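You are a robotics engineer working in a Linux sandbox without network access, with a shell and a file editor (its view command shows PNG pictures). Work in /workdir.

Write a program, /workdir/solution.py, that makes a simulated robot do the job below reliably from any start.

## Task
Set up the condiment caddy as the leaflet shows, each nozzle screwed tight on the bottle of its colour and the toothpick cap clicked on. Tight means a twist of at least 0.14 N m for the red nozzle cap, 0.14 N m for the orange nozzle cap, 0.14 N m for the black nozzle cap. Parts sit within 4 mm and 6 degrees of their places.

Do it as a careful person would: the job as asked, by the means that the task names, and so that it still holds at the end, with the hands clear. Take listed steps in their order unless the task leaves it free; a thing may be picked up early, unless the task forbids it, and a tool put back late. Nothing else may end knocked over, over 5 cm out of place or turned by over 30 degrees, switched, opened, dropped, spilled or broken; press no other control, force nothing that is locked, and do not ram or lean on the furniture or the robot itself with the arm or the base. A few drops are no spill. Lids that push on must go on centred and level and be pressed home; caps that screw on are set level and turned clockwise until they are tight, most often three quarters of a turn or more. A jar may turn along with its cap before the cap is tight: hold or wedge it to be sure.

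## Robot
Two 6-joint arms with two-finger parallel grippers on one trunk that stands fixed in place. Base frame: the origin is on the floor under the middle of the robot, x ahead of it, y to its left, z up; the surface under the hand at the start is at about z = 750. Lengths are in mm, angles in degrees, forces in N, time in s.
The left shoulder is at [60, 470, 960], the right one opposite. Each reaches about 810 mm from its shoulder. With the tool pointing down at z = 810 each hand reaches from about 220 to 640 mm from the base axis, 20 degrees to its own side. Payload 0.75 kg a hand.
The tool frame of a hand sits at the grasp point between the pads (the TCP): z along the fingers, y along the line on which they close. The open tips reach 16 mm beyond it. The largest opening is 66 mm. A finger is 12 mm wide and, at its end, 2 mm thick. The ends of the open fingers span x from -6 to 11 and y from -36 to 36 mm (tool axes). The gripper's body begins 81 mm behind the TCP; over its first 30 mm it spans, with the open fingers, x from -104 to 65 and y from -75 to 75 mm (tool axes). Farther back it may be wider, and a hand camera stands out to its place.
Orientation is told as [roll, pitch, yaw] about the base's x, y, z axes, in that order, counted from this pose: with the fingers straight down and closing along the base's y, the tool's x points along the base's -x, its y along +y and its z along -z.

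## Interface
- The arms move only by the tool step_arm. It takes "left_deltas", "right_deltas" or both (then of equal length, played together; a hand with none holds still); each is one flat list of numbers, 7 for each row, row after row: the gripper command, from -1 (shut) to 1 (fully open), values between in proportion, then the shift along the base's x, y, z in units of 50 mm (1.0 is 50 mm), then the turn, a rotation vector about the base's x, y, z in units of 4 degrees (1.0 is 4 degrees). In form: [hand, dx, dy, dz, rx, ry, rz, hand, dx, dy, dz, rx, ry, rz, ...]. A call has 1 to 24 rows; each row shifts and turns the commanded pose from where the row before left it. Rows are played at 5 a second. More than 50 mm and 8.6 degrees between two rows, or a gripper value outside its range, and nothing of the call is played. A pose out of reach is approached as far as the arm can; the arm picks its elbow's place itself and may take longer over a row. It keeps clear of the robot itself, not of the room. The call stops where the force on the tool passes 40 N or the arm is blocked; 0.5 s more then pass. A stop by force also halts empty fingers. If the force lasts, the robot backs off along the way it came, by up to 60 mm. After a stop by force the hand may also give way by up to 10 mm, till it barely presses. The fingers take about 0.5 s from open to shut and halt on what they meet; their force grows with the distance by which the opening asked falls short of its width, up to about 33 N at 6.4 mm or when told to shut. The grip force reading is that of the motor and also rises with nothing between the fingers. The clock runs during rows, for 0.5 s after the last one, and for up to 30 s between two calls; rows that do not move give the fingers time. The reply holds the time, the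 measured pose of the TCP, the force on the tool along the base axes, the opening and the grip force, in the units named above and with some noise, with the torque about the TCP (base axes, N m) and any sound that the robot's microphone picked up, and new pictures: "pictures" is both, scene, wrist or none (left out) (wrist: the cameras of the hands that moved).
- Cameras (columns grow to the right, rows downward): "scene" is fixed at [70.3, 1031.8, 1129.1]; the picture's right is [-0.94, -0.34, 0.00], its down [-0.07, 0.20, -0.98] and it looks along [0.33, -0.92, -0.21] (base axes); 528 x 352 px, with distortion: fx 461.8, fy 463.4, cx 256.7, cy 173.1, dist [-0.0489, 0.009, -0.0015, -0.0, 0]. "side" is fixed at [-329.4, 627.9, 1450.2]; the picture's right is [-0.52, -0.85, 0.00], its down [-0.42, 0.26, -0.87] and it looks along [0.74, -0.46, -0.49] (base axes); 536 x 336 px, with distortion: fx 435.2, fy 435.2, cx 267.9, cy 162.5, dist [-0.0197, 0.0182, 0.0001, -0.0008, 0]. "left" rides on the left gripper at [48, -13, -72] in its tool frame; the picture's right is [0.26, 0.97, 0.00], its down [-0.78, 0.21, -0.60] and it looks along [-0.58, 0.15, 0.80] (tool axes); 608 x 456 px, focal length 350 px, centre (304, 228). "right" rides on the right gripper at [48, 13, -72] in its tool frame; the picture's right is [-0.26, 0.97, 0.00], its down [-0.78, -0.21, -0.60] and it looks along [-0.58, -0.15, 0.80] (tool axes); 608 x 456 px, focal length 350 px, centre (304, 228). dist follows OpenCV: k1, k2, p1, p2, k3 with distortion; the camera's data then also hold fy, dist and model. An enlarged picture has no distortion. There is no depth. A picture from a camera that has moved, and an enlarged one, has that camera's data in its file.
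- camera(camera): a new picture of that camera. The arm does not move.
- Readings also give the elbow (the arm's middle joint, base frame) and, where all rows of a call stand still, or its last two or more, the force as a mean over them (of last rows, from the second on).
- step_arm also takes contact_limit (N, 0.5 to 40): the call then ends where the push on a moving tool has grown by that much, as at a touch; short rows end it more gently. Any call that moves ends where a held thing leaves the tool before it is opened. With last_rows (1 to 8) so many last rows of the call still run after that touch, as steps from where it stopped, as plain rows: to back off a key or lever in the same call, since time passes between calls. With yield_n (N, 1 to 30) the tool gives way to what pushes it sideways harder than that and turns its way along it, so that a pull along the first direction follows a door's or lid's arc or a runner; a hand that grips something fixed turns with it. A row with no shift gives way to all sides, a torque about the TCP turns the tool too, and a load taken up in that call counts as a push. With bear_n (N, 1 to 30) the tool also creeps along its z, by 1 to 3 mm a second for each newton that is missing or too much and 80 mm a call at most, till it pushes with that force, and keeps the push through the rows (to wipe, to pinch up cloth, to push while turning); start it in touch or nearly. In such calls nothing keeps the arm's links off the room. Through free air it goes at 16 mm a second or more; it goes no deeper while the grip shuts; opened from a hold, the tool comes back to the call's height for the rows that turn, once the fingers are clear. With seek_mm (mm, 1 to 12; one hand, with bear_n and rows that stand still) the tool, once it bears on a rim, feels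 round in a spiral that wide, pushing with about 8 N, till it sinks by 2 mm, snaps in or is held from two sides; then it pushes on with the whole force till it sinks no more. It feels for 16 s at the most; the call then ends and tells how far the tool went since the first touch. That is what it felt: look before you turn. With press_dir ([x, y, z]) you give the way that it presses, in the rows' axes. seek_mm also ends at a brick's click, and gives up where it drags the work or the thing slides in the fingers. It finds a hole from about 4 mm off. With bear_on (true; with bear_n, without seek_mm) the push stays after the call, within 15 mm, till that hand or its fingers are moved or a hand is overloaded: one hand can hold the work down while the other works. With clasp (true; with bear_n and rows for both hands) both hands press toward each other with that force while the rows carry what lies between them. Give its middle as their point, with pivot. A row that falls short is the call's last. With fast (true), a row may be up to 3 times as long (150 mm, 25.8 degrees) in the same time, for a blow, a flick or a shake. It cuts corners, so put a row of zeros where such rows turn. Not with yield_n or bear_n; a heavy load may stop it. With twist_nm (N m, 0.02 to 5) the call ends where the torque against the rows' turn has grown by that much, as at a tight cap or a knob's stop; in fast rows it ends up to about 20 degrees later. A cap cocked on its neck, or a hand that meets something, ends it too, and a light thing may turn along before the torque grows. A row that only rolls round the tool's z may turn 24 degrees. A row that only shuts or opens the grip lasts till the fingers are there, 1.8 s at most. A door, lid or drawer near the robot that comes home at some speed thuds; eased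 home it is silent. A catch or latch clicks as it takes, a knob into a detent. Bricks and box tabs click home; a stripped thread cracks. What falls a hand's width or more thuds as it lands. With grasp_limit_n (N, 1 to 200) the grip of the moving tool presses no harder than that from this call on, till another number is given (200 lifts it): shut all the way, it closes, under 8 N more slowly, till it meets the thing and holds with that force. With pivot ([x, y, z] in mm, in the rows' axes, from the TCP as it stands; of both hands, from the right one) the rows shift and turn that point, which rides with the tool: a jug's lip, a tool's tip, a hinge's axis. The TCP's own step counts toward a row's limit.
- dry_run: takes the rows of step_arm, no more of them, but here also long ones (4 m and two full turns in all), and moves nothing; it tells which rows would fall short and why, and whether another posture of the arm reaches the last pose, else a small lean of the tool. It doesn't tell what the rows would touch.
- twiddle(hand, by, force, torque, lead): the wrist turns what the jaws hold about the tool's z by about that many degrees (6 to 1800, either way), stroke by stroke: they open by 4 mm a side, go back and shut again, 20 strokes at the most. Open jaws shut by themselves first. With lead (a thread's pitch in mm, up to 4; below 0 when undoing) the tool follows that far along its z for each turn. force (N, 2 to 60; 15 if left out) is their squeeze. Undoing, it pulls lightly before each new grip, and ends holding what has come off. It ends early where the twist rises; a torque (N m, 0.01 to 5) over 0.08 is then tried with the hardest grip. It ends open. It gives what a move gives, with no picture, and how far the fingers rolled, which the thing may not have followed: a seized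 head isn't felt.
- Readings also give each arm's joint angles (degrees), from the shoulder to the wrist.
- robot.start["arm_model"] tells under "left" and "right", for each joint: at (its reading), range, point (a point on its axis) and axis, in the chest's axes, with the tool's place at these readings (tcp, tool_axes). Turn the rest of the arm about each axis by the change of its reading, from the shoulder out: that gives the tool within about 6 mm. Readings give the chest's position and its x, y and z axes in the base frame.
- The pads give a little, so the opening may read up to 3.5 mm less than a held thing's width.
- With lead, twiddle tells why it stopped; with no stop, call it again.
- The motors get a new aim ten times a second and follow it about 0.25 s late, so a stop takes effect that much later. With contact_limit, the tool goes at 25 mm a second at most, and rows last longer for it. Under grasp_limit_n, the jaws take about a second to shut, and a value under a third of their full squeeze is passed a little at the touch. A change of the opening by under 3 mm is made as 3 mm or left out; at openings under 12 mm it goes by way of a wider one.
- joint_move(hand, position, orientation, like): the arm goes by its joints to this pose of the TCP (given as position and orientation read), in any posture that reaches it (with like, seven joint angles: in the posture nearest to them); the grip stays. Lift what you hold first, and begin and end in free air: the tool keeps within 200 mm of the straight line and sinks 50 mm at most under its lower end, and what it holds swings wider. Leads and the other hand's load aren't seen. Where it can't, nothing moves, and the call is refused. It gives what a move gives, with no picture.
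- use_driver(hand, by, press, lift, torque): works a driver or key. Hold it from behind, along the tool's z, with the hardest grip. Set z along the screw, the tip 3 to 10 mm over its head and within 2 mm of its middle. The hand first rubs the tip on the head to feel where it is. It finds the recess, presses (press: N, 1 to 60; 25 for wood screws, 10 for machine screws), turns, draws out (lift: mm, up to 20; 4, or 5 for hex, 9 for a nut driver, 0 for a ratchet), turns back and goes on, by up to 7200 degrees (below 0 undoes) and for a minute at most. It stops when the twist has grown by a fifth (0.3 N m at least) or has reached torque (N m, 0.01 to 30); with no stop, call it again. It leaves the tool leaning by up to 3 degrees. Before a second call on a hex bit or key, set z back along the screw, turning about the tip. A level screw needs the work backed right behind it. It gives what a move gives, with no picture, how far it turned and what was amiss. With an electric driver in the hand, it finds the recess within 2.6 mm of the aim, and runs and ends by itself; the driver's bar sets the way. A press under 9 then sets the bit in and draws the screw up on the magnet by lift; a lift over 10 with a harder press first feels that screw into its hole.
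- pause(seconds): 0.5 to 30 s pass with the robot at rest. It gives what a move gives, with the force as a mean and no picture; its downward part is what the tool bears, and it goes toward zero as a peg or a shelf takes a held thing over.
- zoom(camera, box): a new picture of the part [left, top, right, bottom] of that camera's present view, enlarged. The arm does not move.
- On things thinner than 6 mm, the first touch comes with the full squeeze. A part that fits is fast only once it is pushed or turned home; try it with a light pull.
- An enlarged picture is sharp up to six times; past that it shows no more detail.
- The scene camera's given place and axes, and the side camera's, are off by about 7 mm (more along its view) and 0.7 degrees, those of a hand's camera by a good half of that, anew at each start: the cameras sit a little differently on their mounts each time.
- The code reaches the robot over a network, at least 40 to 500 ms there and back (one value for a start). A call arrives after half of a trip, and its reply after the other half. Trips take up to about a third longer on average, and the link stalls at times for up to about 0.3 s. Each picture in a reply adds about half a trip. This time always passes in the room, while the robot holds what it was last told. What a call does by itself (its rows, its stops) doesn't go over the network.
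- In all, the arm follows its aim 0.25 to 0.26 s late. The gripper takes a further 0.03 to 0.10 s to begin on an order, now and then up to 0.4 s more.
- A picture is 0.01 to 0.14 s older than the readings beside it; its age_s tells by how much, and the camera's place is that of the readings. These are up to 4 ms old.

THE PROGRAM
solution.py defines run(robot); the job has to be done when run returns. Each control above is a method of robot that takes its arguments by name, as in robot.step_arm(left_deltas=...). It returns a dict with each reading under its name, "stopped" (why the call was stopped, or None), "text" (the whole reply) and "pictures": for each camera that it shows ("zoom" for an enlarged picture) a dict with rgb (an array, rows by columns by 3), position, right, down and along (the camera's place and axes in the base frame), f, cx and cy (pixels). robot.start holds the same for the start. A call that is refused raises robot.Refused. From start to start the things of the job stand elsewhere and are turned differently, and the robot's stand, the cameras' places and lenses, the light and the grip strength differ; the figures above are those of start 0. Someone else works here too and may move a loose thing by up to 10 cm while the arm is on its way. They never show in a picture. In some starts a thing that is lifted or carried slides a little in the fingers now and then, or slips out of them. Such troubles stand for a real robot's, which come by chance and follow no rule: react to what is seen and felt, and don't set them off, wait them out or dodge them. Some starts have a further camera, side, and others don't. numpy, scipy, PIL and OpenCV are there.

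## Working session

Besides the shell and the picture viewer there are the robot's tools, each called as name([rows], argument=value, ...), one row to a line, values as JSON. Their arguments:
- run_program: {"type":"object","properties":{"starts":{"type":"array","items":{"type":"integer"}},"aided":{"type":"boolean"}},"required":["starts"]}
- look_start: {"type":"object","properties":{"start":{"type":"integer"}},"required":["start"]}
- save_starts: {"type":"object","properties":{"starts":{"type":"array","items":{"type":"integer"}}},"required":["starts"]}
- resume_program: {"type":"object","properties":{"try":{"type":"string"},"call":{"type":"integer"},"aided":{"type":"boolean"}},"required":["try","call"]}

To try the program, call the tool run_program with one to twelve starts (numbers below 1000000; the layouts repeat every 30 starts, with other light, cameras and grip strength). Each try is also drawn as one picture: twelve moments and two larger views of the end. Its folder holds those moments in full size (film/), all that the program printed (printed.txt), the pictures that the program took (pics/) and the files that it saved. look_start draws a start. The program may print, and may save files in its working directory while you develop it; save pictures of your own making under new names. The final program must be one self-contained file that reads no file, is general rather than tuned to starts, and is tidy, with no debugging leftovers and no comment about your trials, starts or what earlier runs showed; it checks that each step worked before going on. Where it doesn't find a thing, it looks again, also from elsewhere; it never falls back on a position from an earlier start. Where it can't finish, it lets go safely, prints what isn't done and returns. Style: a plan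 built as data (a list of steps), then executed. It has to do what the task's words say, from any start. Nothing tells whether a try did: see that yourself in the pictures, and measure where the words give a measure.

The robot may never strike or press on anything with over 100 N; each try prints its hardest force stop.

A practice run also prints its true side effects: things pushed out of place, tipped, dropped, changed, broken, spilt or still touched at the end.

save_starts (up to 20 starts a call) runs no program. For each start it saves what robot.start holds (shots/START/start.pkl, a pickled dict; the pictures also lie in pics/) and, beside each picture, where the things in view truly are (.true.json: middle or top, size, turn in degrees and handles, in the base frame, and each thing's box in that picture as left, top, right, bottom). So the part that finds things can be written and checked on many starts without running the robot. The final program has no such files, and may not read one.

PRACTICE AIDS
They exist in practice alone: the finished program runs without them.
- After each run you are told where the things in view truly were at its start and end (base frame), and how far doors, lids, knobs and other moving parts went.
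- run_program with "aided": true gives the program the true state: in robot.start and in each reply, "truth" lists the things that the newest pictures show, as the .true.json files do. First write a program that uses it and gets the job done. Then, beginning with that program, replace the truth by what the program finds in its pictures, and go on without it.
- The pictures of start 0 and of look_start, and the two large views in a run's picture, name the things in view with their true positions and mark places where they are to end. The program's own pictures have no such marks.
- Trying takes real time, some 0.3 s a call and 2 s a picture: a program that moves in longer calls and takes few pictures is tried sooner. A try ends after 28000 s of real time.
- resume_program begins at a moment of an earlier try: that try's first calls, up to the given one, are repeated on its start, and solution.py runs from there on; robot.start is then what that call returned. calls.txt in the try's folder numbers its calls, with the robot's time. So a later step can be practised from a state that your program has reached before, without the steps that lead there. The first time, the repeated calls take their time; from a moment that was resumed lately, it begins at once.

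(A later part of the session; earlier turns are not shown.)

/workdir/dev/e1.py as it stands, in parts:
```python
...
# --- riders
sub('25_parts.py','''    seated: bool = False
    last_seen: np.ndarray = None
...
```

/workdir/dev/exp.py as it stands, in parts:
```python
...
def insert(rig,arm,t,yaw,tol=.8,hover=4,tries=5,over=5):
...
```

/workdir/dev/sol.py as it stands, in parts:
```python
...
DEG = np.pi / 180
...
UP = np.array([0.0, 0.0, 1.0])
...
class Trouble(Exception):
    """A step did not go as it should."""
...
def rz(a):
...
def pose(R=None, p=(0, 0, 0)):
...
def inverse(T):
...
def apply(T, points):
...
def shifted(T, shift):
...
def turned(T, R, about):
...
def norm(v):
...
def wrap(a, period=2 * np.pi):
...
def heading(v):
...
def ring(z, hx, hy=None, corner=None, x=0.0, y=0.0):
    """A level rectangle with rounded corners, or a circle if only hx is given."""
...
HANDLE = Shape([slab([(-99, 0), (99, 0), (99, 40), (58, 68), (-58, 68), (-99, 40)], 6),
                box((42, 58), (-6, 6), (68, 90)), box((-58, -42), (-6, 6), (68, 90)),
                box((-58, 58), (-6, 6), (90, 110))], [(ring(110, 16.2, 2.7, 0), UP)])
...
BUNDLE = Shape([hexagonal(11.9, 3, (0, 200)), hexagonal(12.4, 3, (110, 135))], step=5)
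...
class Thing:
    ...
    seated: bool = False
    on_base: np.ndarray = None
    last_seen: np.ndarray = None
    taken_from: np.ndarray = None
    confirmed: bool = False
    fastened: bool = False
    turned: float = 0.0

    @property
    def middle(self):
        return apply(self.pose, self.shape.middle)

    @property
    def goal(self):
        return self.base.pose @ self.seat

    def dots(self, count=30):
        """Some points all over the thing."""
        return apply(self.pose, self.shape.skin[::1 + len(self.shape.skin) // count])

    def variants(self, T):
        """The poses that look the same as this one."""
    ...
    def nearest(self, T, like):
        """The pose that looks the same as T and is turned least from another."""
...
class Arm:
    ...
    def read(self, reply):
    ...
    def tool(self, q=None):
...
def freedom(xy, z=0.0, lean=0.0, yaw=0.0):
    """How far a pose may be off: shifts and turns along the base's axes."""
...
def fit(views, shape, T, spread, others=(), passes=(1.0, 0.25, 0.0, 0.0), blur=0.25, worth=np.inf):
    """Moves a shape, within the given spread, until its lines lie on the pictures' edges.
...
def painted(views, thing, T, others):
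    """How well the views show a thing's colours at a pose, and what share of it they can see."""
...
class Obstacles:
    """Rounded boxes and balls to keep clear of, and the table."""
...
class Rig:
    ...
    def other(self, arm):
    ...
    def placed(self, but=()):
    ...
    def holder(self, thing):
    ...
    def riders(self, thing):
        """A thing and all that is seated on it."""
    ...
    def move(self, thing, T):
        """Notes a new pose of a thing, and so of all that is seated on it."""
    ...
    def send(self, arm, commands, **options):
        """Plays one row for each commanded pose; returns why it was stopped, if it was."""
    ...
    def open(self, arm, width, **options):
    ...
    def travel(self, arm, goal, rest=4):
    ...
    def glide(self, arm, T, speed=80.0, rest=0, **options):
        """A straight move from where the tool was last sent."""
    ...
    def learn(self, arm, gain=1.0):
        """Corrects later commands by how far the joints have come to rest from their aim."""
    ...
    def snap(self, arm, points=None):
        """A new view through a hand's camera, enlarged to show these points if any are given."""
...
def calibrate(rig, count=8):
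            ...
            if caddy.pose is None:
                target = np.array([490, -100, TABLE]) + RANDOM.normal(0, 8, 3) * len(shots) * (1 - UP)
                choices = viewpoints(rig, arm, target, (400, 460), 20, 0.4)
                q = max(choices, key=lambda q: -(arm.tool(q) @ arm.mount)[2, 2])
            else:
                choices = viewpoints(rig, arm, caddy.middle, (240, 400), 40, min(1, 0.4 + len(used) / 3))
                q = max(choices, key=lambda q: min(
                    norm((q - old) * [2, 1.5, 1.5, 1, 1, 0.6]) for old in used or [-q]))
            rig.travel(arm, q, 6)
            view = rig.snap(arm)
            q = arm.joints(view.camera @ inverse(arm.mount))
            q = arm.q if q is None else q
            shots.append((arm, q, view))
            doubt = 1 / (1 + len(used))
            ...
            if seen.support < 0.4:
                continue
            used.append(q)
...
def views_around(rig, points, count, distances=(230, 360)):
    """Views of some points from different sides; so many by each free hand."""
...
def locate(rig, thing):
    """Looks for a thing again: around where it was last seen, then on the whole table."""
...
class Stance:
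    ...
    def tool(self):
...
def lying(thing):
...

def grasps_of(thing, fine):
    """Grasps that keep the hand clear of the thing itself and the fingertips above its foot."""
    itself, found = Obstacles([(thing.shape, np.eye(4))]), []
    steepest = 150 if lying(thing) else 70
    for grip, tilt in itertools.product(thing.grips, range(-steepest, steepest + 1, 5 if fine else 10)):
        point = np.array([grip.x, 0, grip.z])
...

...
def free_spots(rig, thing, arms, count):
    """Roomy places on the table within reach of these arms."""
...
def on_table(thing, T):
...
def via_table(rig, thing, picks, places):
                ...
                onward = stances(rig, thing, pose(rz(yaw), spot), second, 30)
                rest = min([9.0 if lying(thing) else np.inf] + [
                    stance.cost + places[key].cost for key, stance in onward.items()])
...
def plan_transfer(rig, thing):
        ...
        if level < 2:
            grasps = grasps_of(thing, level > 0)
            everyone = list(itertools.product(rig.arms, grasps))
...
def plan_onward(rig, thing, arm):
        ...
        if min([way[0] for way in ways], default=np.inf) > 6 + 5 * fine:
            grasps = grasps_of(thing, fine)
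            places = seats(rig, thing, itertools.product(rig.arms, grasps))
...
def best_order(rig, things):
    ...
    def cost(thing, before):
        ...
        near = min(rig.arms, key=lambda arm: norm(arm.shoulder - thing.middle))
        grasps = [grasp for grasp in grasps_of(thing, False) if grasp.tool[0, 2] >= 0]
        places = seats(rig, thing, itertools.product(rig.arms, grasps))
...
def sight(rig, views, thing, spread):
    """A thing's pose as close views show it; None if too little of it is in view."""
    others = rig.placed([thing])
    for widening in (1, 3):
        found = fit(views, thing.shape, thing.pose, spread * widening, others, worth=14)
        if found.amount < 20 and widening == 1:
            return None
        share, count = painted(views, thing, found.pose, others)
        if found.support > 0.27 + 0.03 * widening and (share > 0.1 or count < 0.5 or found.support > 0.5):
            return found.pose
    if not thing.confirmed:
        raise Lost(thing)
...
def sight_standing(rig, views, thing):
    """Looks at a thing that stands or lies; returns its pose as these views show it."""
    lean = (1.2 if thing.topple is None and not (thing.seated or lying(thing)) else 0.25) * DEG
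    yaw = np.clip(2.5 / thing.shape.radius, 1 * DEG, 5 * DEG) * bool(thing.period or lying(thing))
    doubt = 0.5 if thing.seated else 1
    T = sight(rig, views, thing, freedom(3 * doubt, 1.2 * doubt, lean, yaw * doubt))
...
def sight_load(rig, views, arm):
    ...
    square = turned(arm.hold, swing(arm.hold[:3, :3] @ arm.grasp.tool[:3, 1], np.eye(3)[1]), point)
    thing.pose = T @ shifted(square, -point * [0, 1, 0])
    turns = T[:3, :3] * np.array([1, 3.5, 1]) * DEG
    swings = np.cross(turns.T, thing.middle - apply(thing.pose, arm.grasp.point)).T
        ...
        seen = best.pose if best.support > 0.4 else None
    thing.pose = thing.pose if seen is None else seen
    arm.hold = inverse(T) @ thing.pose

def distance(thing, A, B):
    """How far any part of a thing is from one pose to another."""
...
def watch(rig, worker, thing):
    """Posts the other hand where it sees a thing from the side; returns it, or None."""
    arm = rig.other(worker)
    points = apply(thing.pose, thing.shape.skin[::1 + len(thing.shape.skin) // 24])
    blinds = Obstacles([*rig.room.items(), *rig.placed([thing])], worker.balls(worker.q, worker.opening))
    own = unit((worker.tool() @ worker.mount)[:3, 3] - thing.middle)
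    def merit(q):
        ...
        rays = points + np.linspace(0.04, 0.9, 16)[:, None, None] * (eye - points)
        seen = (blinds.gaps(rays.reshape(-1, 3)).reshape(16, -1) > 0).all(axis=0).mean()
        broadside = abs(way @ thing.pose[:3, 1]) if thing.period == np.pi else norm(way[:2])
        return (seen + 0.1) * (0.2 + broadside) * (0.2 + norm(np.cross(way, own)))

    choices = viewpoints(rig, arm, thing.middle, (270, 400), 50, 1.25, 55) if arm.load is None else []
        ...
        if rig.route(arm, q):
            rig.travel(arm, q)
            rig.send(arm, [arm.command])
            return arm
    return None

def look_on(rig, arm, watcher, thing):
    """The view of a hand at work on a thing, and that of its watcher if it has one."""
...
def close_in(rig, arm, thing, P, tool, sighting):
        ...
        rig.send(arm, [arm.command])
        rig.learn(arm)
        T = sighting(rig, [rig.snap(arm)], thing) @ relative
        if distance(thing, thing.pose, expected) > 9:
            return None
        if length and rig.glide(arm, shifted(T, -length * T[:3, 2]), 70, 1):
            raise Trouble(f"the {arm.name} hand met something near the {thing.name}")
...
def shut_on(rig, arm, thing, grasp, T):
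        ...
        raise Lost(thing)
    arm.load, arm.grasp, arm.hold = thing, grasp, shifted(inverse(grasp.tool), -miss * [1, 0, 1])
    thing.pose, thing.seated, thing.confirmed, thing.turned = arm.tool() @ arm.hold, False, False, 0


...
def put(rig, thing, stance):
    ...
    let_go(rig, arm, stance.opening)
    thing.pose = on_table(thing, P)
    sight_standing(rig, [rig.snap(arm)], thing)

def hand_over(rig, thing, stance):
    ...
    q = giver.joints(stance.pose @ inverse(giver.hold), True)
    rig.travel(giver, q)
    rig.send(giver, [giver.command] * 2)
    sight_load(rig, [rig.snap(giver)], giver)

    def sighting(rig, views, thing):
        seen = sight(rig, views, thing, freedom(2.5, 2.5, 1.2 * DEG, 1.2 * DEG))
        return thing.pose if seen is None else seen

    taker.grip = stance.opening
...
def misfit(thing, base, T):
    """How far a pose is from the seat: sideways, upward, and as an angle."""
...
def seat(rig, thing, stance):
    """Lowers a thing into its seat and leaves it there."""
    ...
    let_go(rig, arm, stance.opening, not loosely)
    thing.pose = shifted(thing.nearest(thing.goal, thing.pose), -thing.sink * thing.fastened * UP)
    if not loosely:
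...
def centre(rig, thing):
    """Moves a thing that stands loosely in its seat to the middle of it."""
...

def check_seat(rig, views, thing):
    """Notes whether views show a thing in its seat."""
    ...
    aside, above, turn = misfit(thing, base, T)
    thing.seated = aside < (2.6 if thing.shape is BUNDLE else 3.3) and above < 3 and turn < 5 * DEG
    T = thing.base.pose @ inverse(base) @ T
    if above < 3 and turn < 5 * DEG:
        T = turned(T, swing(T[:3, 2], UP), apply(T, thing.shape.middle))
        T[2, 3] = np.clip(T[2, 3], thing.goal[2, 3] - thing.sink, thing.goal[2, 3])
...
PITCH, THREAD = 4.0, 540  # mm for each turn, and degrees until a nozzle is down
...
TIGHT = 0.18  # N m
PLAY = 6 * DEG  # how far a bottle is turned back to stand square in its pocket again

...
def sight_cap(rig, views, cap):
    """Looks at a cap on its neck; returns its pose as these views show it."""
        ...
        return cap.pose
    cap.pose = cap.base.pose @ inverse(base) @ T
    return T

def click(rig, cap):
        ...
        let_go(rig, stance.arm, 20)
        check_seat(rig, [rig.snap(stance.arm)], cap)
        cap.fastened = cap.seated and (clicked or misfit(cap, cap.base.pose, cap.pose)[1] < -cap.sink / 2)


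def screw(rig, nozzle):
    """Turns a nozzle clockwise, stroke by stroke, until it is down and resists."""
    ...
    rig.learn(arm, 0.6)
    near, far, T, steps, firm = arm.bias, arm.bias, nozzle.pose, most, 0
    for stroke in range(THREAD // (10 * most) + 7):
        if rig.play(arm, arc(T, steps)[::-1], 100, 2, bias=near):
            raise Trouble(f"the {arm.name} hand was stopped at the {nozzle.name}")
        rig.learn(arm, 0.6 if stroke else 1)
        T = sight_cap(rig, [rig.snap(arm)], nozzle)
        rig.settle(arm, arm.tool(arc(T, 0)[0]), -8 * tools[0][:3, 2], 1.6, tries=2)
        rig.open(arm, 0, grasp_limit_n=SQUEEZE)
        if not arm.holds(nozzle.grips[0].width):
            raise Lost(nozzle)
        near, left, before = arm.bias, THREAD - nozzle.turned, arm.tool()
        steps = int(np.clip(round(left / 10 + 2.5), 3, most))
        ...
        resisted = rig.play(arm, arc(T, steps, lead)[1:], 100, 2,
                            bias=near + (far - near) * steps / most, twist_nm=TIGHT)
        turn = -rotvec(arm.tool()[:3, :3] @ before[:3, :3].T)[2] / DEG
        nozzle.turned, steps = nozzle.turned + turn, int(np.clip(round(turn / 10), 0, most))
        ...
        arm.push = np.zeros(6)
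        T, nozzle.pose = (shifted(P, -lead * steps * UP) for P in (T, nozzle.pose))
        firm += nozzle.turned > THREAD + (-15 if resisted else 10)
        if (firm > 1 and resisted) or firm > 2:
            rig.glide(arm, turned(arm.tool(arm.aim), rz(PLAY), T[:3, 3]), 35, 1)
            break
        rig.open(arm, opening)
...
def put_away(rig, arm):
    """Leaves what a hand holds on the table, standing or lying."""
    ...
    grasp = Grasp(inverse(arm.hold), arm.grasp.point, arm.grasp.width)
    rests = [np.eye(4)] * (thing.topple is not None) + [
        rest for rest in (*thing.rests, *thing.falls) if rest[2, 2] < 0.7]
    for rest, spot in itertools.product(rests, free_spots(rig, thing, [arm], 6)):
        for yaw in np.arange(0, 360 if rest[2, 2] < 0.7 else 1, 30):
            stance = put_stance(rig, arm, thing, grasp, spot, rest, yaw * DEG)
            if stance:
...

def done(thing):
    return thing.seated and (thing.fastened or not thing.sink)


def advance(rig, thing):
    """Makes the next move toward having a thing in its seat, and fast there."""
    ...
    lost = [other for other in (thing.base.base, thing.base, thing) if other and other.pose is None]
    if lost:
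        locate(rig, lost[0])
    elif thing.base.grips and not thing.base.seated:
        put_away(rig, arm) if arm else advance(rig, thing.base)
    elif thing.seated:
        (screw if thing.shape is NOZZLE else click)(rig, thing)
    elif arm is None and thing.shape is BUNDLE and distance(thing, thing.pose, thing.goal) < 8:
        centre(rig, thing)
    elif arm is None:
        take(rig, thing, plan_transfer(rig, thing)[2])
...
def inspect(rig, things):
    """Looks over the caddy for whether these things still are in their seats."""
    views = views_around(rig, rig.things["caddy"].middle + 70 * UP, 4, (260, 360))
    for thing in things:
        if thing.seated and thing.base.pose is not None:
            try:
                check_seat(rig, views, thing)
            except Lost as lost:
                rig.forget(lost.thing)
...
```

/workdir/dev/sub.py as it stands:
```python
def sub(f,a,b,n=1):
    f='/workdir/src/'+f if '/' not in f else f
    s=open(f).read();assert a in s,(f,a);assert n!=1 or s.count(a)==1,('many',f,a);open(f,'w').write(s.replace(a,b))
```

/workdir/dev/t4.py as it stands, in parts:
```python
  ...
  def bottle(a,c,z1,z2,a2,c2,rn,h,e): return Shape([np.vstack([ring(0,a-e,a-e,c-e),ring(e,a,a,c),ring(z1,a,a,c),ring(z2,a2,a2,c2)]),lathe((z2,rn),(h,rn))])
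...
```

```bash
cd /workdir; grep -n -A400 "PLAN chopsticks" runs/025_start1/log.txt | grep -v "^.*settled" | cut -c1-165 | head -70
```

```text
450: 613  1057  PLAN chopsticks 4.0 R tilt 90 z150 x0 op 44 at [ 322. -157.  764.] seat R tilt 90 z150 x0 op 44 at [512. -44. 761.] 4s
451- 617  1069  v148 chopsticks 0.61/100 d [-0.2 -0.5 -0.4] [-0.1 -0.  -0. ] err [-0.1 -0.   0.4]
452- 620  1072  v149 chopsticks 0.60/108 d [ 0.2 -0.2 -0.1] [-0.2  0.  -0.2] err [ 0.1 -0.2  0.7]
454- 622  1076  shut chopsticks miss [1.7 2.4 1.3] F [-0.8, 0.3, 2.7] M [-0.35, 0.14, -0.11] op 29.0
455- 624  1078  v150 chopsticks 0.46/104 d [ 0.1 -0.6 -1. ] [-0.8  0.2 -0.7] err [ 1.  -0.6 -0.5]
456- 624  1078  ONWARD chopsticks seat R tilt 91 z150 x0 op 44 at [512. -44. 761.] 3.1 0s
457- 629  1092  watch [-261.   15.  133.] 0.3s
458- 631  1092   v151,152 chopsticks 0.44/252 d [ 0.4 -1.6  0.3] [1.1 0.5 0.1] err [-0.  -0.   0.7]
459- 631  1092   v151,152 cup 0.85/16 d [-0.3 -0.2 -0.1] [ 0.1 -0.  -0. ] err [ 0.3 -0.1 -0.1]
460- 631  1092  lined [  6.4 103.7   2.3] true off seat [ -6.1  -6.7 103.1] tilt 2.0 yaw -177.0
462- 633  1096  lowered 79 True h 79.9 miss [ 0.8 -0.5  0.8] F [0.9, 0.0, 2.9] M [0.0, 0.05, -0.15] op 29.0
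463- 634  1099  lowered 2 True h 3.3 miss [-0.8 -0.9  1.2] F [-15.7, -5.8, 3.7] M [-0.22, -0.06, -0.12] op 28.9
464- 636  1099   v153,154 chopsticks 0.36/201 d [-0.1  0.3 -0.3] [-0.1  0.3  0.7] err [-0.3 -0.  -0. ]
465- 636  1099   v153,154 cup 0.85/25 d [-0.3 -0.2 -0.1] [ 0. -0.  0.] err [ 0.3 -0.1 -0.1]
466- 636  1099  lined [0.6 3.1 0.5] true off seat [0. 0. 3.] tilt 0.0 yaw -175.0
468- 639  1104  let go miss [ 0.2 -0.5  1.7] F [-15.5, -6.4, 3.2] M [0.23, 0.09, 0.19] op 28.9
469- 653  1128   v155,156,157 cup 0.74/58 d [-1.   0.1 -0.2] [ 0.   0.1 -0. ] err [ 0.3 -0.9 -0.2]
470- 653  1128   v155,156,157 chopsticks 0.39/328 d [ 1.2 -2.4  1.2] [-0.5 -0.   0. ] err [ 0.5 -1.5  0.2]
471- 653  1128  CHECK chopsticks False [3.3 0.  0. ] true off seat [-2.7 -0.7  1. ] tilt 0.0 yaw -176.0
472- 656  1134  v158 chopsticks 0.38/128 d [1.  0.3 0.3] [ 0.1 -0.2 -0. ] err [ 1.4 -1.1 -0.7]
473- 659  1137  v159 chopsticks 0.42/150 d [-0.3 -0.  -1.2] [ 0.2  0.  -0. ] err [ 1.1 -1.1 -2.2]
475- 661  1141  shut chopsticks miss [-0.5 -0.1  0.1] F [-13.3, -11.8, -0.1] M [0.07, -0.21, 0.01] op 26.3
477- 668  1152  let go miss [-0.6 -0.8 -1. ] F [1.9, 1.5, 2.7] M [-0.13, 0.25, -0.02] op 26.3
478- 680  1168   v160,161,162 cup 0.69/63 d [ 0.4  1.  -0.2] [0.1 0.1 0. ] err [-0.3 -0.9 -0.2]
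479- 680  1168   v160,161,162 chopsticks 0.31/281 d [-1.4  0.   1.5] [ 0.9  0.1 -0. ] err [0.9 0.1 0.5]
480- 680  1168  CHECK chopsticks True [2.1 0.  0. ] true off seat [-0.   3.6  1. ] tilt 0.0 yaw -179.0
481- 680  1168  CHECKPOINT 
482- 680  1168  INSPECT
483- 692  1185    v163,164,165,166 caddy 0.65/447 d [-0.3  0.  -0.2] [-0.  0.  0.] err [-0.1  0.1 -0.2]
484- 692  1185    v163,164,165,166 pot 0.69/2 d [1.9 0.  0.1] [-0.   0.4 -0. ] err [2.  0.7 0.1]
485- 692  1185   CHECK pot True [0.7 0.  0. ] true off seat [-0.2 -0.5  0. ] tilt 0.0 yaw -82.0
486- 692  1185    v163,164,165,166 caddy 0.66/415 d [ 0.  -0.  -0.2] [-0.  0.  0.] err [-0.1  0.1 -0.2]
487- 692  1185    v163,164,165,166 cup 0.73/59 d [ 0.3  0.6 -0.7] [ 0.2  0.4 -0. ] err [-0.3 -0.3 -0.7]
488- 692  1185   CHECK cup True [1.8 0.  0. ] true off seat [-2.  -0.6  0. ] tilt 0.0 yaw -151.0
489- 692  1185    v163,164,165,166 caddy 0.66/417 d [-0.   0.  -0.2] [-0.  0. -0.] err [-0.1  0.1 -0.2]
490- 692  1185    v163,164,165,166 tissue box 0.85/96 d [-0.3 -0.5  0.2] [-0.3  0.1 -0.2] err [ 0.2 -0.3  0.4]
491- 692  1185   CHECK tissue box True [1.3 0.  0.2] true off seat [ 0.2 -1.3 -0.1] tilt 0.0 yaw 0.0
492- 692  1185    v163,164,165,166 pot 0.68/2 d [2. 0. 0.] [0. 0. 0.] err [2.1 0.7 0. ]
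493- 692  1185    v163,164,165,166 lid 0.73/28 d [1.2 0.4 1.1] [-1.9  0.6  0. ] err [1.1 0.4 1.2]
494- 692  1185   CHECK lid True [1.1 0.  0. ] true off seat [ 0.   0.  -0.1] tilt 0.0 yaw 126.0
495- 692  1185    v163,164,165,166 caddy 0.66/416 d [-0.   0.  -0.2] [-0.  0.  0.] err [-0.1  0.1 -0.2]
496- 692  1185    v163,164,165,166 red bottle 0.63/68 d [-0.8  0.1 -0.6] [0.3 1.8 3.4] err [-0.6 -0.6 -0.6]
497- 692  1185   CHECK red bottle True [1.5 0.  0.9] true off seat [ 0.7 -0.2  0. ] tilt 0.0 yaw 2.0
498- 692  1185    v163,164,165,166 caddy 0.66/414 d [ 0.  -0.  -0.2] [ 0.   0.1 -0. ] err [-0.1  0.1 -0.2]
499- 692  1185    v163,164,165,166 orange bottle 0.74/96 d [-1.6 -0.9  0. ] [ 0.3 -0.3  8. ] err [-0.2  0.1  0. ]
500- 692  1185   CHECK orange bottle True [0.2 0.  3.7] true off seat [-0.1  0.2  0. ] tilt 0.0 yaw 4.0
501- 692  1185    v163,164,165,166 caddy 0.66/414 d [ 0.   0.  -0.2] [-0.   0.1 -0. ] err [-0.1  0.1 -0.2]
502- 692  1185    v163,164,165,166 black bottle 0.61/124 d [-1.5 -0.9 -0.6] [0.1 0.3 8.7] err [ 0.3  0.5 -0.6]
503- 692  1185   CHECK black bottle True [0.3 0.  3.3] true off seat [-0.  -0.4  0. ] tilt 0.0 yaw 6.0
504- 692  1185    v163,164,165,166 caddy 0.66/413 d [ 0.   0.  -0.2] [-0.   0.1 -0. ] err [-0.1  0.2 -0.2]
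505- 692  1185    v163,164,165,166 jar 0.69/7 d [ 1.5  0.7 -0. ] [0.1 0.1 0. ] err [ 0.3 -0.9 -0. ]
506- 692  1185   CHECK jar True [1.5 0.  0. ] true off seat [-0.8  0.   0. ] tilt 0.0 yaw -156.0
507- 692  1185    v163,164,165,166 red bottle 0.62/71 d [ 1.   0.1 -0.5] [0.1 0.  0.5] err [ 0.4 -0.4 -0.5]
508- 692  1185    v163,164,165,166 red nozzle 0.57/103 d [ 0.4  0.5 -0.1] [-0.4 -0.3 -0. ] err [0.6 0.3 0.4]
509- 692  1185   CHECK red nozzle True [ 0.9 -5.1  0. ] true off seat [ 0.  0. -6.] tilt 0.0 yaw 17.0
510- 692  1185    v163,164,165,166 orange bottle 0.83/81 d [-0.  -0.1  0.1] [ 0.1 -0.   0.7] err [-0.2  0.1  0.1]
511- 692  1185    v163,164,165,166 orange nozzle 0.56/184 d [1.1 1.  0.7] [ 0.5  0.1 -0. ] err [-0.4  0.   0.5]
512- 692  1185   CHECK orange nozzle True [ 0.1 -5.6  0. ] true off seat [ 0.  0. -6.] tilt 0.0 yaw -11.0
513- 692  1185    v163,164,165,166 black bottle 0.63/120 d [ 0.  -0.1 -0.6] [0. 0. 1.] err [ 0.3  0.4 -0.6]
514- 692  1185    v163,164,165,166 black nozzle 0.47/200 d [1.2 1.2 1. ] [ 0.8  0.1 -0. ] err [0.1 0.5 0.3]
515- 692  1185   CHECK black nozzle True [ 0.3 -5.1  0. ] true off seat [ 0.  0. -6.] tilt 0.0 yaw -122.0
516- 692  1185    v163,164,165,166 jar 0.67/7 d [ 1.5  0.6 -0. ] [ 0.  0. -0.] err [ 0.3 -1.  -0. ]
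517- 692  1185    v163,164,165,166 jar cap 0.90/109 d [-0.4  0.4 -0.4] [-0.3  0.  -0. ] err [-0.2 -0.6 -0.4]
518- 692  1185   CHECK jar cap True [ 1.4 -1.   0. ] true off seat [ 0.  0. -1.] tilt 0.0 yaw 127.0
519- 692  1185    v163,164,165,166 caddy 0.66/415 d [-0.   0.  -0.2] [-0.  0.  0.] err [-0.1  0.2 -0.2]
520- 692  1185    v163,164,165,166 handle 0.55/387 d [-0.1 -0.6  0.4] [-0.  -0.2 -0.6] err [ 0.  -0.2  0.4]
521- 692  1185   CHECK handle True [0.6 0.  0.1] true off seat [-1.   0.1  0. ] tilt 0.0 yaw 0.0
522- 692  1185    v163,164,165,166 handle 0.55/391 d [-0.   0.1  0.3] [-0.  -0.1  0. ] err [-0.  -0.2  0.3]
523- 692  1185    v163,164,165,166 card 0.72/186 d [0.8 0.1 0.6] [-0.  -0.2  0.5] err [0.3 0.2 0.6]
524- 692  1185   CHECK card True [0.5 0.  0.1] true off seat [0. 0. 0.] tilt 0.0 yaw 0.0
```

```bash
cd /workdir; for s in 1 4 5 12 8 17; do echo == $s; grep -A60 "PLAN chopsticks" runs/025_start$s/log.txt | grep -E "settled|lined|let go|CHECK chop|ONWARD" | cut -c1-150 | head -12; done; grep -n "chop" dev/exp.py | head
```

```text
== 1
 621  1075  settled [0.6 1.  1.1]
 624  1078  ONWARD chopsticks seat R tilt 91 z150 x0 op 44 at [512. -44. 761.] 3.1 0s
 631  1092  lined [  6.4 103.7   2.3] true off seat [ -6.1  -6.7 103.1] tilt 2.0 yaw -177.0
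 632  1094  settled [ 1.5 -0.1 -0.5]
 636  1099  lined [0.6 3.1 0.5] true off seat [0. 0. 3.] tilt 0.0 yaw -175.0
 639  1104  settled [ 0.6 -0.7  1.7]
 639  1104  let go miss [ 0.2 -0.5  1.7] F [-15.5, -6.4, 3.2] M [0.23, 0.09, 0.19] op 28.9
 653  1128  CHECK chopsticks False [3.3 0.  0. ] true off seat [-2.7 -0.7  1. ] tilt 0.0 yaw -176.0
 660  1140  settled [-1.2 -0.5 -0.3]
 668  1152  settled [-0.6 -1.2 -1. ]
 668  1152  let go miss [-0.6 -0.8 -1. ] F [1.9, 1.5, 2.7] M [-0.13, 0.25, -0.02] op 26.3
 680  1168  CHECK chopsticks True [2.1 0.  0. ] true off seat [-0.   3.6  1. ] tilt 0.0 yaw -179.0
== 4
 710  1362  settled [-0.5 -0.   1.7]
 713  1366  ONWARD chopsticks seat R tilt 70 z125 x0 op 44 at [553. -32. 761.] 2.0 0s
 720  1382  lined [ 2.5 99.6  1.5] true off seat [ 1.2 -0.2 99. ] tilt 1.0 yaw -109.0
 725  1392  settled [ 0.1 -1.8 -1.7]
 729  1397  lined [3.3 2.  0.2] true off seat [-1.7 -1.4  2. ] tilt 0.0 yaw -108.0
 734  1406  settled [ 0.5 -0.3 -0.3]
 734  1406  let go miss [ 0.5 -0.3 -0.3] F [-11.4, -4.8, 3.5] M [-0.06, 0.09, 0.35] op 30.0
 747  1432  CHECK chopsticks True [2.2 0.  0. ] true off seat [2.2 0.1 1. ] tilt 0.0 yaw -108.0
== 5
 703  1162  settled [ 0.6 -0.   0.1]
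 706  1165  ONWARD chopsticks seat L tilt 56 z178 x0 op 44 at [451. -27. 761.] 1.2 0s
 713  1179  lined [ 28.2 110.8   7.5] true off seat [ -0.4 -14.8 111. ] tilt 8.0 yaw 79.0
 716  1184  settled [-0.4  1.3  1.4]
 720  1189  lined [3.2 3.8 0.1] true off seat [-2.2  1.8  4. ] tilt 0.0 yaw 82.0
 723  1194  settled [-0.1 -0.   1.9]
 723  1194  let go miss [0.2 0.6 1.9] F [-1.7, 2.9, 1.7] M [-0.01, 0.11, -0.09] op 30.1
 736  1214  CHECK chopsticks True [0.6 0.  0. ] true off seat [0. 0. 1.] tilt 0.0 yaw 81.0
== 12
 727  1151  settled [0.  0.4 0.9]
 730  1154  ONWARD chopsticks seat L tilt 69 z125 x0 op 44 at [481.  -7. 761.] 1.8 0s
 737  1166  lined [ 3.2 88.1  5.3] true off seat [-1.8 13.2 86.5] tilt 6.0 yaw 87.0
 740  1172  settled [ 1.4 -0.   3.1]
 745  1180  lined [2.4 0.7 0.6] true off seat [-0.   3.7  1. ] tilt 1.0 yaw 83.0
 750  1186  settled [-0.5  0.5  1.2]
 750  1186  let go miss [-0.6  0.2  1.2] F [-11.3, 8.0, 2.0] M [0.06, 0.09, -0.33] op 30.0
 763  1203  CHECK chopsticks True [0.8 0.  0. ] true off seat [-1.  -0.2  1. ] tilt 0.0 yaw 85.0
== 8
 662  1208  settled [-0.8 -0.2  1.1]
 665  1211  ONWARD chopsticks seat R tilt 71 z125 x0 op 44 at [474. -81. 761.] 1.9 0s
 669  1221  lined [  2.9 100.3   1.9] true off seat [  0.    1.1 100.1] tilt 2.0 yaw -30.0
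 670  1224  settled [ 0.6 -0.2  0.2]
 673  1228  lined [1.8 2.1 0.7] true off seat [ 1.2 -2.3  1. ] tilt 1.0 yaw -30.0
 680  1239  settled [0.5 0.2 0.7]
 680  1239  let go miss [0.1 0.  0.7] F [-2.5, -2.1, 2.7] M [-0.05, 0.12, 0.32] op 30.1
 692  1258  CHECK chopsticks True [1.1 0.  0. ] true off seat [0.8 0.5 1. ] tilt 0.0 yaw -30.0
== 17
 790  1392  settled [-0.3 -0.9 -2. ]
 793  1396  ONWARD chopsticks seat R tilt 51 z125 x0 op 44 at [ 532. -174.  761.] 1.2 0s
 797  1406  lined [ 4.7 96.9  1.4] true off seat [ 2.3 -1.6 97.1] tilt 2.0 yaw -140.0
 802  1414  settled [-1.1 -0.3  2.6]
 806  1422  lined [2.5 3.6 0.4] true off seat [-2.2  0.1  3. ] tilt 0.0 yaw -140.0
 813  1434  settled [-0.6  1.4  0.4]
 813  1434  let go miss [-0.6  1.4  0.4] F [1.5, 1.0, 3.8] M [-0.02, 0.06, 0.19] op 30.0
 825  1449  CHECK chopsticks True [ 0.7 -0.   0. ] true off seat [-0.9  0.5  1. ] tilt 0.0 yaw -141.0
4:NAMES={'condiment caddy':'caddy','handle board':'handle','table number':'card','chilli sauce bottle':'red bottle','tomato sauce bottle':'orange bottle','soy sauce bottle':'black bottle','relish pot':'pot','pot lid':'lid','chopstick cup':'cup','chopstick bundle':'chopsticks','toothpick jar':'jar','tissue box':'tissue box','red nozzle cap':'red nozzle','orange nozzle cap':'orange nozzle','black nozzle cap':'black nozzle','toothpick jar cap':'jar cap'}
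8:    R=rz(o['yaw']*DEG)@(rx(o['tilt']*DEG)@rz(90*DEG) if n=='chopsticks' else ry(o['tilt']*DEG))
```

```bash
cd /workdir/dev; cat > e2.py <<'EOF'
from sub import sub
f='25_parts.py'
sub(f,'''    def dots(self, count=30):''','''    @property
    def mouth(self):
        """Points around the rim of the thing's seat."""
        return apply(self.goal, ring(self.depth + 2, *(self.shape.high[:2] + 4), 0))

    def dots(self, count=30):''')

f='70_plan.py'
sub(f,'''def grasps_of(thing, fine):
    """Grasps that keep the hand clear of the thing itself and the fingertips above its foot."""
    itself, found = Obstacles([(thing.shape, np.eye(4))]), []
    steepest = 150 if lying(thing) else 70
''','''def grasps_of(rig, thing, fine):
    """Grasps that keep the hand clear of the thing itself and the fingertips above its foot."""
    itself = Obstacles([(part.shape, inverse(thing.pose) @ part.pose) for part in rig.riders(thing)])
    steepest, found = 150 if lying(thing) else 70, []
''')
sub(f,'grasps_of(thing, level > 0)','grasps_of(rig, thing, level > 0)')
sub(f,'grasps = grasps_of(thing, fine)','grasps = grasps_of(rig, thing, fine)')
sub(f,'grasp in grasps_of(thing, False)','grasp in grasps_of(rig, thing, False)')
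sub(f,'[9.0 if lying(thing) else np.inf]','[5.0 if lying(thing) else np.inf]')

f='80_skills.py'
sub(f,'''    others = rig.placed([thing])
    for widening in (1, 3):
        found = fit(views, thing.shape, thing.pose, spread * widening, others, worth=14)
        if found.amount < 20 and widening == 1:
            return None
        share, count = painted(views, thing, found.pose, others)
        if found.support > 0.27 + 0.03 * widening and (share > 0.1 or count < 0.5 or found.support > 0.5):
            return found.pose
''','''    others, held = rig.placed([thing]), rig.holder(thing)
    slides = (0, -14, 14) if thing.shape is HANDLE and not (held or thing.seated) else (0,)
    for widening in (1, 3):
        found = max((fit(views, thing.shape, thing.pose @ pose(p=(x, 0, 0)), spread * widening, others,
                         worth=14) for x in slides), key=lambda found: found.support)
        if found.amount < 20 and widening == 1:
            return None
        share, count = painted(views, thing, found.pose, others)
        coloured = held or share > 0.1 or count < 0.5
        if found.support > (0.27 if coloured else 0.4) + 0.03 * widening:
            return found.pose
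''')
sub(f,'''    yaw = np.clip(2.5 / thing.shape.radius, 1 * DEG, 5 * DEG) * bool(thing.period or lying(thing))
''','''    size = thing.shape.radius if lying(thing) else norm(thing.shape.high[:2])
    yaw = np.clip(2.5 / size, 1 * DEG, 5 * DEG) * bool(thing.period or lying(thing))
''')
sub(f,'''    thing.pose = T @ shifted(square, -point * [0, 1, 0])
''','''    rig.move(thing, T @ shifted(square, -point * [0, 1, 0]))
''')
sub(f,'''    thing.pose = thing.pose if seen is None else seen
    arm.hold''','''    rig.move(thing, thing.pose if seen is None else seen)
    arm.hold''')
sub(f,'''    arm = rig.other(worker)
    points = apply(thing.pose, thing.shape.skin[::1 + len(thing.shape.skin) // 24])
''','''    arm, points = rig.other(worker), np.vstack([thing.mouth, thing.dots()])
''')
sub(f,'''.reshape(16, -1) > 0).all(axis=0).mean()
''','''.reshape(16, -1) > 0).all(axis=0)
''')
sub(f,'''        return (seen + 0.1) * (0.2 + broadside) * (0.2 + norm(np.cross(way, own)))
''','''        return ((0.3 + seen[:4].mean()) * (0.1 + seen[4:].mean()) * (0.2 + broadside)
                * (0.2 + norm(np.cross(way, own))))
''')
sub(f,'''            rig.travel(arm, q)
            rig.send(arm, [arm.command])
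            return arm''','''            rig.travel(arm, q, 6)
            return arm''')
sub(f,'''        rig.send(arm, [arm.command])
        rig.learn(arm)
        T = sighting''','''        rig.learn(arm)
        T = sighting''')
sub(f,'shifted(T, -length * T[:3, 2]), 70, 1)','shifted(T, -length * T[:3, 2]), 70, 3)')
sub(f,'''    arm.load, arm.grasp, arm.hold = thing, grasp, shifted(inverse(grasp.tool), -miss * [1, 0, 1])
    thing.pose, thing.seated, thing.confirmed, thing.turned = arm.tool() @ arm.hold, False, False, 0
''','''    if not rig.holder(thing):
        thing.taken_from = thing.pose
    arm.load, arm.grasp, arm.hold = thing, grasp, shifted(inverse(grasp.tool), -miss * [1, 0, 1])
    thing.seated, thing.confirmed, thing.fastened, thing.turned = False, False, False, 0
    rig.move(thing, arm.tool() @ arm.hold)
''')
sub(f,'''            rig.travel(arm, q)
            return
    raise''','''            rig.travel(arm, q)
            rig.learn(arm)
            return
    raise''')
sub(f,'''    thing.pose = on_table(thing, P)
''','''    rig.move(thing, on_table(thing, P))
''')
sub(f,'''    rig.travel(giver, q)
    rig.send(giver, [giver.command] * 2)
''','''    rig.travel(giver, q, 6)
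''')
sub(f,'''        seen = sight(rig, views, thing, freedom(2.5, 2.5, 1.2 * DEG, 1.2 * DEG))
        return thing.pose if seen is None else seen
''','''        seen = None
        with contextlib.suppress(Lost):
            seen = sight(rig, views, thing, freedom(2.5, 2.5, 1.2 * DEG, 1.2 * DEG))
        return thing.pose if seen is None else seen
''')
s=open('../src/'+f).read()
a=s.index("    thing.pose = shifted(thing.nearest(thing.goal, thing.pose), -thing.sink");b=s.index("def check_seat")
s=s[:a]+'''    rig.move(thing, shifted(thing.nearest(thing.goal, thing.pose), -thing.sink * thing.fastened * UP))
    confirm(rig, [] if loosely else look_on(rig, arm, watcher, thing), thing)


'''+s[b:]
s=s.replace('''    thing.seated = aside < (2.6 if thing.shape is BUNDLE else 3.3) and above < 3 and turn < 5 * DEG
''','''    thing.seated = aside < (3 if thing.shape is BUNDLE else 3.3) and above < 3 and turn < 5.5 * DEG
''').replace('''    if above < 3 and turn < 5 * DEG:
''','''    if above < 3 and turn < 5.5 * DEG:
''')
s=s.rstrip('\n')+'''


def confirm(rig, views, thing):
    """Checks that a thing is in its seat; in doubt, with a second look from all round."""
    with contextlib.suppress(Lost):
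        if views:
            check_seat(rig, views, thing)
            if thing.seated:
                return
    check_seat(rig, views_around(rig, np.vstack([thing.mouth] * 4 + [thing.dots()]), 2), thing)


'''
open('../src/'+f,'w').write(s)

f='85_fasten.py'
sub(f,'PLAY = 6 * DEG  # how far a bottle is turned back to stand square in its pocket again','PLAY = 4.5 * DEG  # how far a bottle can turn in its pocket')
sub(f,'    cap.pose = cap.base.pose @ inverse(base) @ T\n','    rig.move(cap, cap.base.pose @ inverse(base) @ T)\n')
sub(f,'''        check_seat(rig, [rig.snap(stance.arm)], cap)
''','''        confirm(rig, [rig.snap(stance.arm)], cap)
''')
sub(f,'''def screw(rig, nozzle):''','''def square_up(rig, arm, bottle):
    """Turns a bottle that has followed its nozzle back to stand square in its pocket."""
    def askew():
        return wrap(heading(bottle.pose[:3, 0]) - heading(bottle.goal[:3, 0]), bottle.period)

    rig.move(bottle, bottle.pose @ pose(rz(-PLAY - askew())))
    for _ in range(3):
        sight_standing(rig, [rig.snap(arm)], bottle)
        if abs(askew()) < 2.5 * DEG:
            return
        back = rz(np.clip(-0.75 * askew(), -PLAY, PLAY))
        rig.glide(arm, turned(arm.tool(arm.aim), back, bottle.middle), 35, 1)
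        rig.move(bottle, bottle.pose @ pose(back))


def screw(rig, nozzle):''')
sub(f,'    near, far, T, steps, firm = arm.bias, arm.bias, nozzle.pose, most, 0\n    for stroke in range','    T, steps, firm = nozzle.pose, most, 0\n    for _ in range')
sub(f,'100, 2, bias=near):','100, 2):')
sub(f,'rig.learn(arm, 0.6 if stroke else 1)','rig.learn(arm, 0.8)')
sub(f,'near, left, before = arm.bias, THREAD - nozzle.turned, arm.tool()','left, before = THREAD - nozzle.turned, arm.tool()')
sub(f,'''100, 2,
                            bias=near + (far - near) * steps / most, twist_nm=TIGHT)''','100, 2, twist_nm=TIGHT)')
sub(f,'''        T, nozzle.pose = (shifted(P, -lead * steps * UP) for P in (T, nozzle.pose))
''','''        T = shifted(T, -lead * steps * UP)
        rig.move(nozzle, shifted(nozzle.pose, -lead * steps * UP))
''')
sub(f,'''            rig.glide(arm, turned(arm.tool(arm.aim), rz(PLAY), T[:3, 3]), 35, 1)
''','''            square_up(rig, arm, nozzle.base)
''')
sub(f,'''    sight_cap(rig, [rig.snap(arm)], nozzle)
    nozzle.fastened = misfit(nozzle, nozzle.base.pose, nozzle.pose)[1] < -0.6 * nozzle.sink
    if not nozzle.fastened:
        nozzle.turned = THREAD * max(0, -misfit(nozzle, nozzle.base.pose, nozzle.pose)[1]) / nozzle.sink
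        raise Trouble(f"the {nozzle.name} has not gone down")
''','''    views = [rig.snap(arm)]
    sight_cap(rig, views, nozzle)
    down = -misfit(nozzle, nozzle.base.pose, nozzle.pose)[1] / nozzle.sink
    nozzle.fastened = down > 0.6
    if not nozzle.fastened:
        nozzle.turned = THREAD * max(0, down)
        raise Trouble(f"the {nozzle.name} has not gone down")
    confirm(rig, views, nozzle.base)
''')

f='90_job.py'
sub(f,'''    rests = [np.eye(4)] * (thing.topple is not None) + [
        rest for rest in (*thing.rests, *thing.falls) if rest[2, 2] < 0.7]
    for rest, spot in itertools.product(rests, free_spots(rig, thing, [arm], 6)):
        for yaw in np.arange(0, 360 if rest[2, 2] < 0.7 else 1, 30):
''','''    rests = [np.eye(4), *(rest for rest in (*thing.rests, *thing.falls) if rest[2, 2] < 0.7),
             pose(thing.pose[:3, :3], -thing.pose[:3, :3] @ thing.shape.middle)]
    for rest, spot in itertools.product(rests, free_spots(rig, thing, [arm], 6)):
        for yaw in np.arange(0, 360, 30):
''')
sub(f,'''def done(thing):
    return thing.seated and (thing.fastened or not thing.sink)
''','''def done(thing):
    in_place = thing.seated and (thing.base.seated or not thing.base.grips)
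    return in_place and (thing.fastened or not thing.sink)
''')
sub(f,'''    if lost:
        locate(rig, lost[0])
    elif thing.base.grips and not thing.base.seated:
        put_away(rig, arm) if arm else advance(rig, thing.base)
''','''    laden = [other for other in rig.arms if other.load not in (None, thing)]
    if laden:
        put_away(rig, laden[0])
    elif lost:
        locate(rig, lost[0])
    elif thing.base.grips and not thing.base.seated:
        advance(rig, thing.base)
''')
sub(f,'''    elif arm is None and thing.shape is BUNDLE and distance(thing, thing.pose, thing.goal) < 8:
        centre(rig, thing)
''','')
sub(f,'''    views = views_around(rig, rig.things["caddy"].middle + 70 * UP, 4, (260, 360))
    for thing in things:
        if thing.seated and thing.base.pose is not None:
            try:
                check_seat(rig, views, thing)
''','''    things = [thing for thing in things if thing.seated]
    views = views_around(rig, np.vstack([thing.dots(15) for thing in things]), 3, (280, 380)) if things else []
    for thing in things:
        if thing.pose is not None and thing.base.pose is not None:
            try:
                confirm(rig, views, thing)
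''')
EOF
python3 e2.py; cd ..; grep -n "grasps_of\|\.pose = \|\.pose, .* = " src/*.py | grep -v "^src/60"; ./build.sh; python3 -c "import sys;sys.path.insert(0,'dev');import sol"; python3 -m pyflakes dev/sol.py 2>&1 | head
```

```text
src/50_motion.py:98:        thing.pose = T
src/50_motion.py:102:            rider.pose = rider.base.pose @ rider.on_base
src/50_motion.py:106:            thing.last_seen, thing.pose, thing.seated = thing.pose, None, False
src/65_search.py:68:        card.pose, rig.room[RACK] = T, T @ inverse(card.rests[0] @ IN_RACK)
src/70_plan.py:38:def grasps_of(rig, thing, fine):
src/70_plan.py:280:            grasps = grasps_of(rig, thing, level > 0)
src/70_plan.py:300:            grasps = grasps_of(rig, thing, fine)
src/70_plan.py:315:            other.pose = other.goal if other in before else kept[other]
src/70_plan.py:319:        grasps = [grasp for grasp in grasps_of(rig, thing, False) if grasp.tool[0, 2] >= 0]
src/70_plan.py:326:        thing.pose = kept[thing]
python3.13: No module named pyflakes
```

```bash
cd /workdir/dev; cat > e3.py <<'EOF'
from sub import sub
f='85_fasten.py'
sub(f,'''def square_up(rig, arm, bottle):
    """Turns a bottle that has followed its nozzle back to stand square in its pocket."""
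    def askew():
        return wrap(heading(bottle.pose[:3, 0]) - heading(bottle.goal[:3, 0]), bottle.period)

    rig.move(bottle, bottle.pose @ pose(rz(-PLAY - askew())))
    for _ in range(3):
        sight_standing(rig, [rig.snap(arm)], bottle)
        if abs(askew()) < 2.5 * DEG:
            return
        back = rz(np.clip(-0.75 * askew(), -PLAY, PLAY))
''','''def askew(bottle):
    return wrap(heading(bottle.pose[:3, 0]) - heading(bottle.goal[:3, 0]), bottle.period)


def square_up(rig, arm, bottle):
    """Turns a bottle that has followed its nozzle back to stand square in its pocket."""
    rig.move(bottle, bottle.pose @ pose(rz(-PLAY - askew(bottle))))
    for _ in range(3):
        sight_standing(rig, [rig.snap(arm)], bottle)
        if abs(askew(bottle)) < 2.5 * DEG:
            return
        back = rz(np.clip(-0.75 * askew(bottle), -PLAY, PLAY))
''')
sub(f,'''    views = [rig.snap(arm)]
    sight_cap(rig, views, nozzle)
''','''    sight_cap(rig, [rig.snap(arm)], nozzle)
''')
sub(f,'''    nozzle.fastened = down > 0.6
    if not nozzle.fastened:
''','''    if down < 0.6:
''')
sub(f,'''    confirm(rig, views, nozzle.base)
''','''    nozzle.fastened = abs(askew(nozzle.base)) < PLAY
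''')
f='80_skills.py'
sub(f,'''    thing.seated = aside < (3 if thing.shape is BUNDLE else 3.3) and above < 3 and turn < 5.5 * DEG
''','''    down = above < 3 and turn < (7.5 if thing.period else 5.5) * DEG
    thing.seated = down and aside < (3 if thing.shape is BUNDLE else 3.3)
''')
sub(f,'''    if above < 3 and turn < 5.5 * DEG:
''','''    if down:
''')
EOF
python3 e3.py; cd ..; cat src/85_fasten.py | sed -n 45,125p; cat dev/exp.py | head -30
```

```text
def askew(bottle):
    return wrap(heading(bottle.pose[:3, 0]) - heading(bottle.goal[:3, 0]), bottle.period)


def square_up(rig, arm, bottle):
    """Turns a bottle that has followed its nozzle back to stand square in its pocket."""
    rig.move(bottle, bottle.pose @ pose(rz(-PLAY - askew(bottle))))
    for _ in range(3):
        sight_standing(rig, [rig.snap(arm)], bottle)
        if abs(askew(bottle)) < 2.5 * DEG:
            return
        back = rz(np.clip(-0.75 * askew(bottle), -PLAY, PLAY))
        rig.glide(arm, turned(arm.tool(arm.aim), back, bottle.middle), 35, 1)
        rig.move(bottle, bottle.pose @ pose(back))


def screw(rig, nozzle):
    """Turns a nozzle clockwise, stroke by stroke, until it is down and resists."""
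    _, arm, tools = plan_strokes(rig, nozzle)
    if arm is None:
        raise Trouble(f"no way is found to turn the {nozzle.name}")
    planned, opening = nozzle.goal[:3, 3] - 3 * UP, nozzle.grips[0].width + 13

    def arc(T, steps, lead=0.0):
        path = [arm.joints(shifted(tool, T[:3, 3] - planned - k * lead * UP), True)
                for k, tool in enumerate(tools[:steps + 1])]
        if any(q is None for q in path):
            raise Trouble(f"the {arm.name} arm cannot reach")
        return path

    park(rig, rig.other(arm))
    arm.grip, most = opening, len(tools) - 1
    T = close_in(rig, arm, nozzle, np.eye(4), shifted(tools[-1], nozzle.pose[:3, 3] - planned), sight_cap)
    if T is None:
        return
    rig.learn(arm, 0.6)
    T, steps, firm = nozzle.pose, most, 0
    for _ in range(THREAD // (10 * most) + 7):
        if rig.play(arm, arc(T, steps)[::-1], 100, 2):
            raise Trouble(f"the {arm.name} hand was stopped at the {nozzle.name}")
        rig.learn(arm, 0.8)
        T = sight_cap(rig, [rig.snap(arm)], nozzle)
        rig.settle(arm, arm.tool(arc(T, 0)[0]), -8 * tools[0][:3, 2], 1.6, tries=2)
        rig.open(arm, 0, grasp_limit_n=SQUEEZE)
        if not arm.holds(nozzle.grips[0].width):
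            raise Lost(nozzle)
        left, before = THREAD - nozzle.turned, arm.tool()
        steps = int(np.clip(round(left / 10 + 2.5), 3, most))
        lead = PITCH / 360 * np.clip(left / steps, 0, 10)
        arm.bear((PAD, 0, 0), 2.5)
        resisted = rig.play(arm, arc(T, steps, lead)[1:], 100, 2, twist_nm=TIGHT)
        turn = -rotvec(arm.tool()[:3, :3] @ before[:3, :3].T)[2] / DEG
        nozzle.turned, steps = nozzle.turned + turn, int(np.clip(round(turn / 10), 0, most))
        twisted(rig, arm, nozzle, resisted)
        arm.push = np.zeros(6)
        T = shifted(T, -lead * steps * UP)
        rig.move(nozzle, shifted(nozzle.pose, -lead * steps * UP))
        firm += nozzle.turned > THREAD + (-15 if resisted else 10)
        if (firm > 1 and resisted) or firm > 2:
            square_up(rig, arm, nozzle.base)
            break
        rig.open(arm, opening)
    let_go(rig, arm, opening)
    sight_cap(rig, [rig.snap(arm)], nozzle)
    down = -misfit(nozzle, nozzle.base.pose, nozzle.pose)[1] / nozzle.sink
    if down < 0.6:
        nozzle.turned = THREAD * max(0, down)
        raise Trouble(f"the {nozzle.name} has not gone down")
    nozzle.fastened = abs(askew(nozzle.base)) < PLAY


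def twisted(*a):
    pass


import sys,pickle,time
from sol import *
np.set_printoptions(suppress=True,linewidth=200,precision=2)
NAMES={'condiment caddy':'caddy','handle board':'handle','table number':'card','chilli sauce bottle':'red bottle','tomato sauce bottle':'orange bottle','soy sauce bottle':'black bottle','relish pot':'pot','pot lid':'lid','chopstick cup':'cup','chopstick bundle':'chopsticks','toothpick jar':'jar','tissue box':'tissue box','red nozzle cap':'red nozzle','orange nozzle cap':'orange nozzle','black nozzle cap':'black nozzle','toothpick jar cap':'jar cap'}
CAT=catalogue()
def tpose(o):
    n=NAMES[o['name']];S=CAT[n].shape
    R=rz(o['yaw']*DEG)@(rx(o['tilt']*DEG)@rz(90*DEG) if n=='chopsticks' else ry(o['tilt']*DEG))
    return pose(R,o['centre'])@pose(p=-S.middle*UP)
def truth(r): return {NAMES[o['name']]:tpose(o) for o in r['truth'] if o['name'] in NAMES}
def light(v): return dict(rgb=v.rgb,f=v.focal,cx=v.centre[0]+.5,cy=v.centre[1]+.5,camera=v.camera,screens=[T for _,T in v.screens])
def heavy(d): return View(d,d['camera'],list(zip(FINGERS,d['screens'])))
def overlay(v,placed,others=(),col=(0,255,0),im=None):
    if im is None: im=(255*(v.rgb/255)**.75).astype('u1').copy()
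    for shape,T in placed:
        c=contour(v,shape,T,[p for p in others if p[1] is not T],most=400)
        for (x,y),o in zip(c.pixels,c.outer): cv2.circle(im,(int(x*16),int(y*16)),9,col if o else (255,0,255),-1,cv2.LINE_AA,4)
    return im
import glob
def setup(robot,run):
    d=pickle.load(open(f'/workdir/runs/{run}/survey.pkl','rb'));tr=truth(robot.start)
    if 'arm_model' not in robot.start or len(robot.start['pictures'])<3:
        s=pickle.load(open(f'/workdir/shots/{run.split("start")[1]}/start.pkl','rb'));keep=robot.start;robot.start=s;rig=Rig(robot);robot.start=keep
        for a in rig.arms:a.read(keep);a.restart()
    else: rig=Rig(robot)
    for a,e in zip(rig.arms,d['errors']):a.set_errors(e)
    rig.fix=d['caddy']@inverse(d['truth']['caddy'])
    for n,T in tr.items(): rig.things[n].pose=rig.fix@T
    rig.things['rack'].pose=rig.fix@d['truth']['handle']@pose(p=(0,0,-8));rig.shots=[]
    return rig
```

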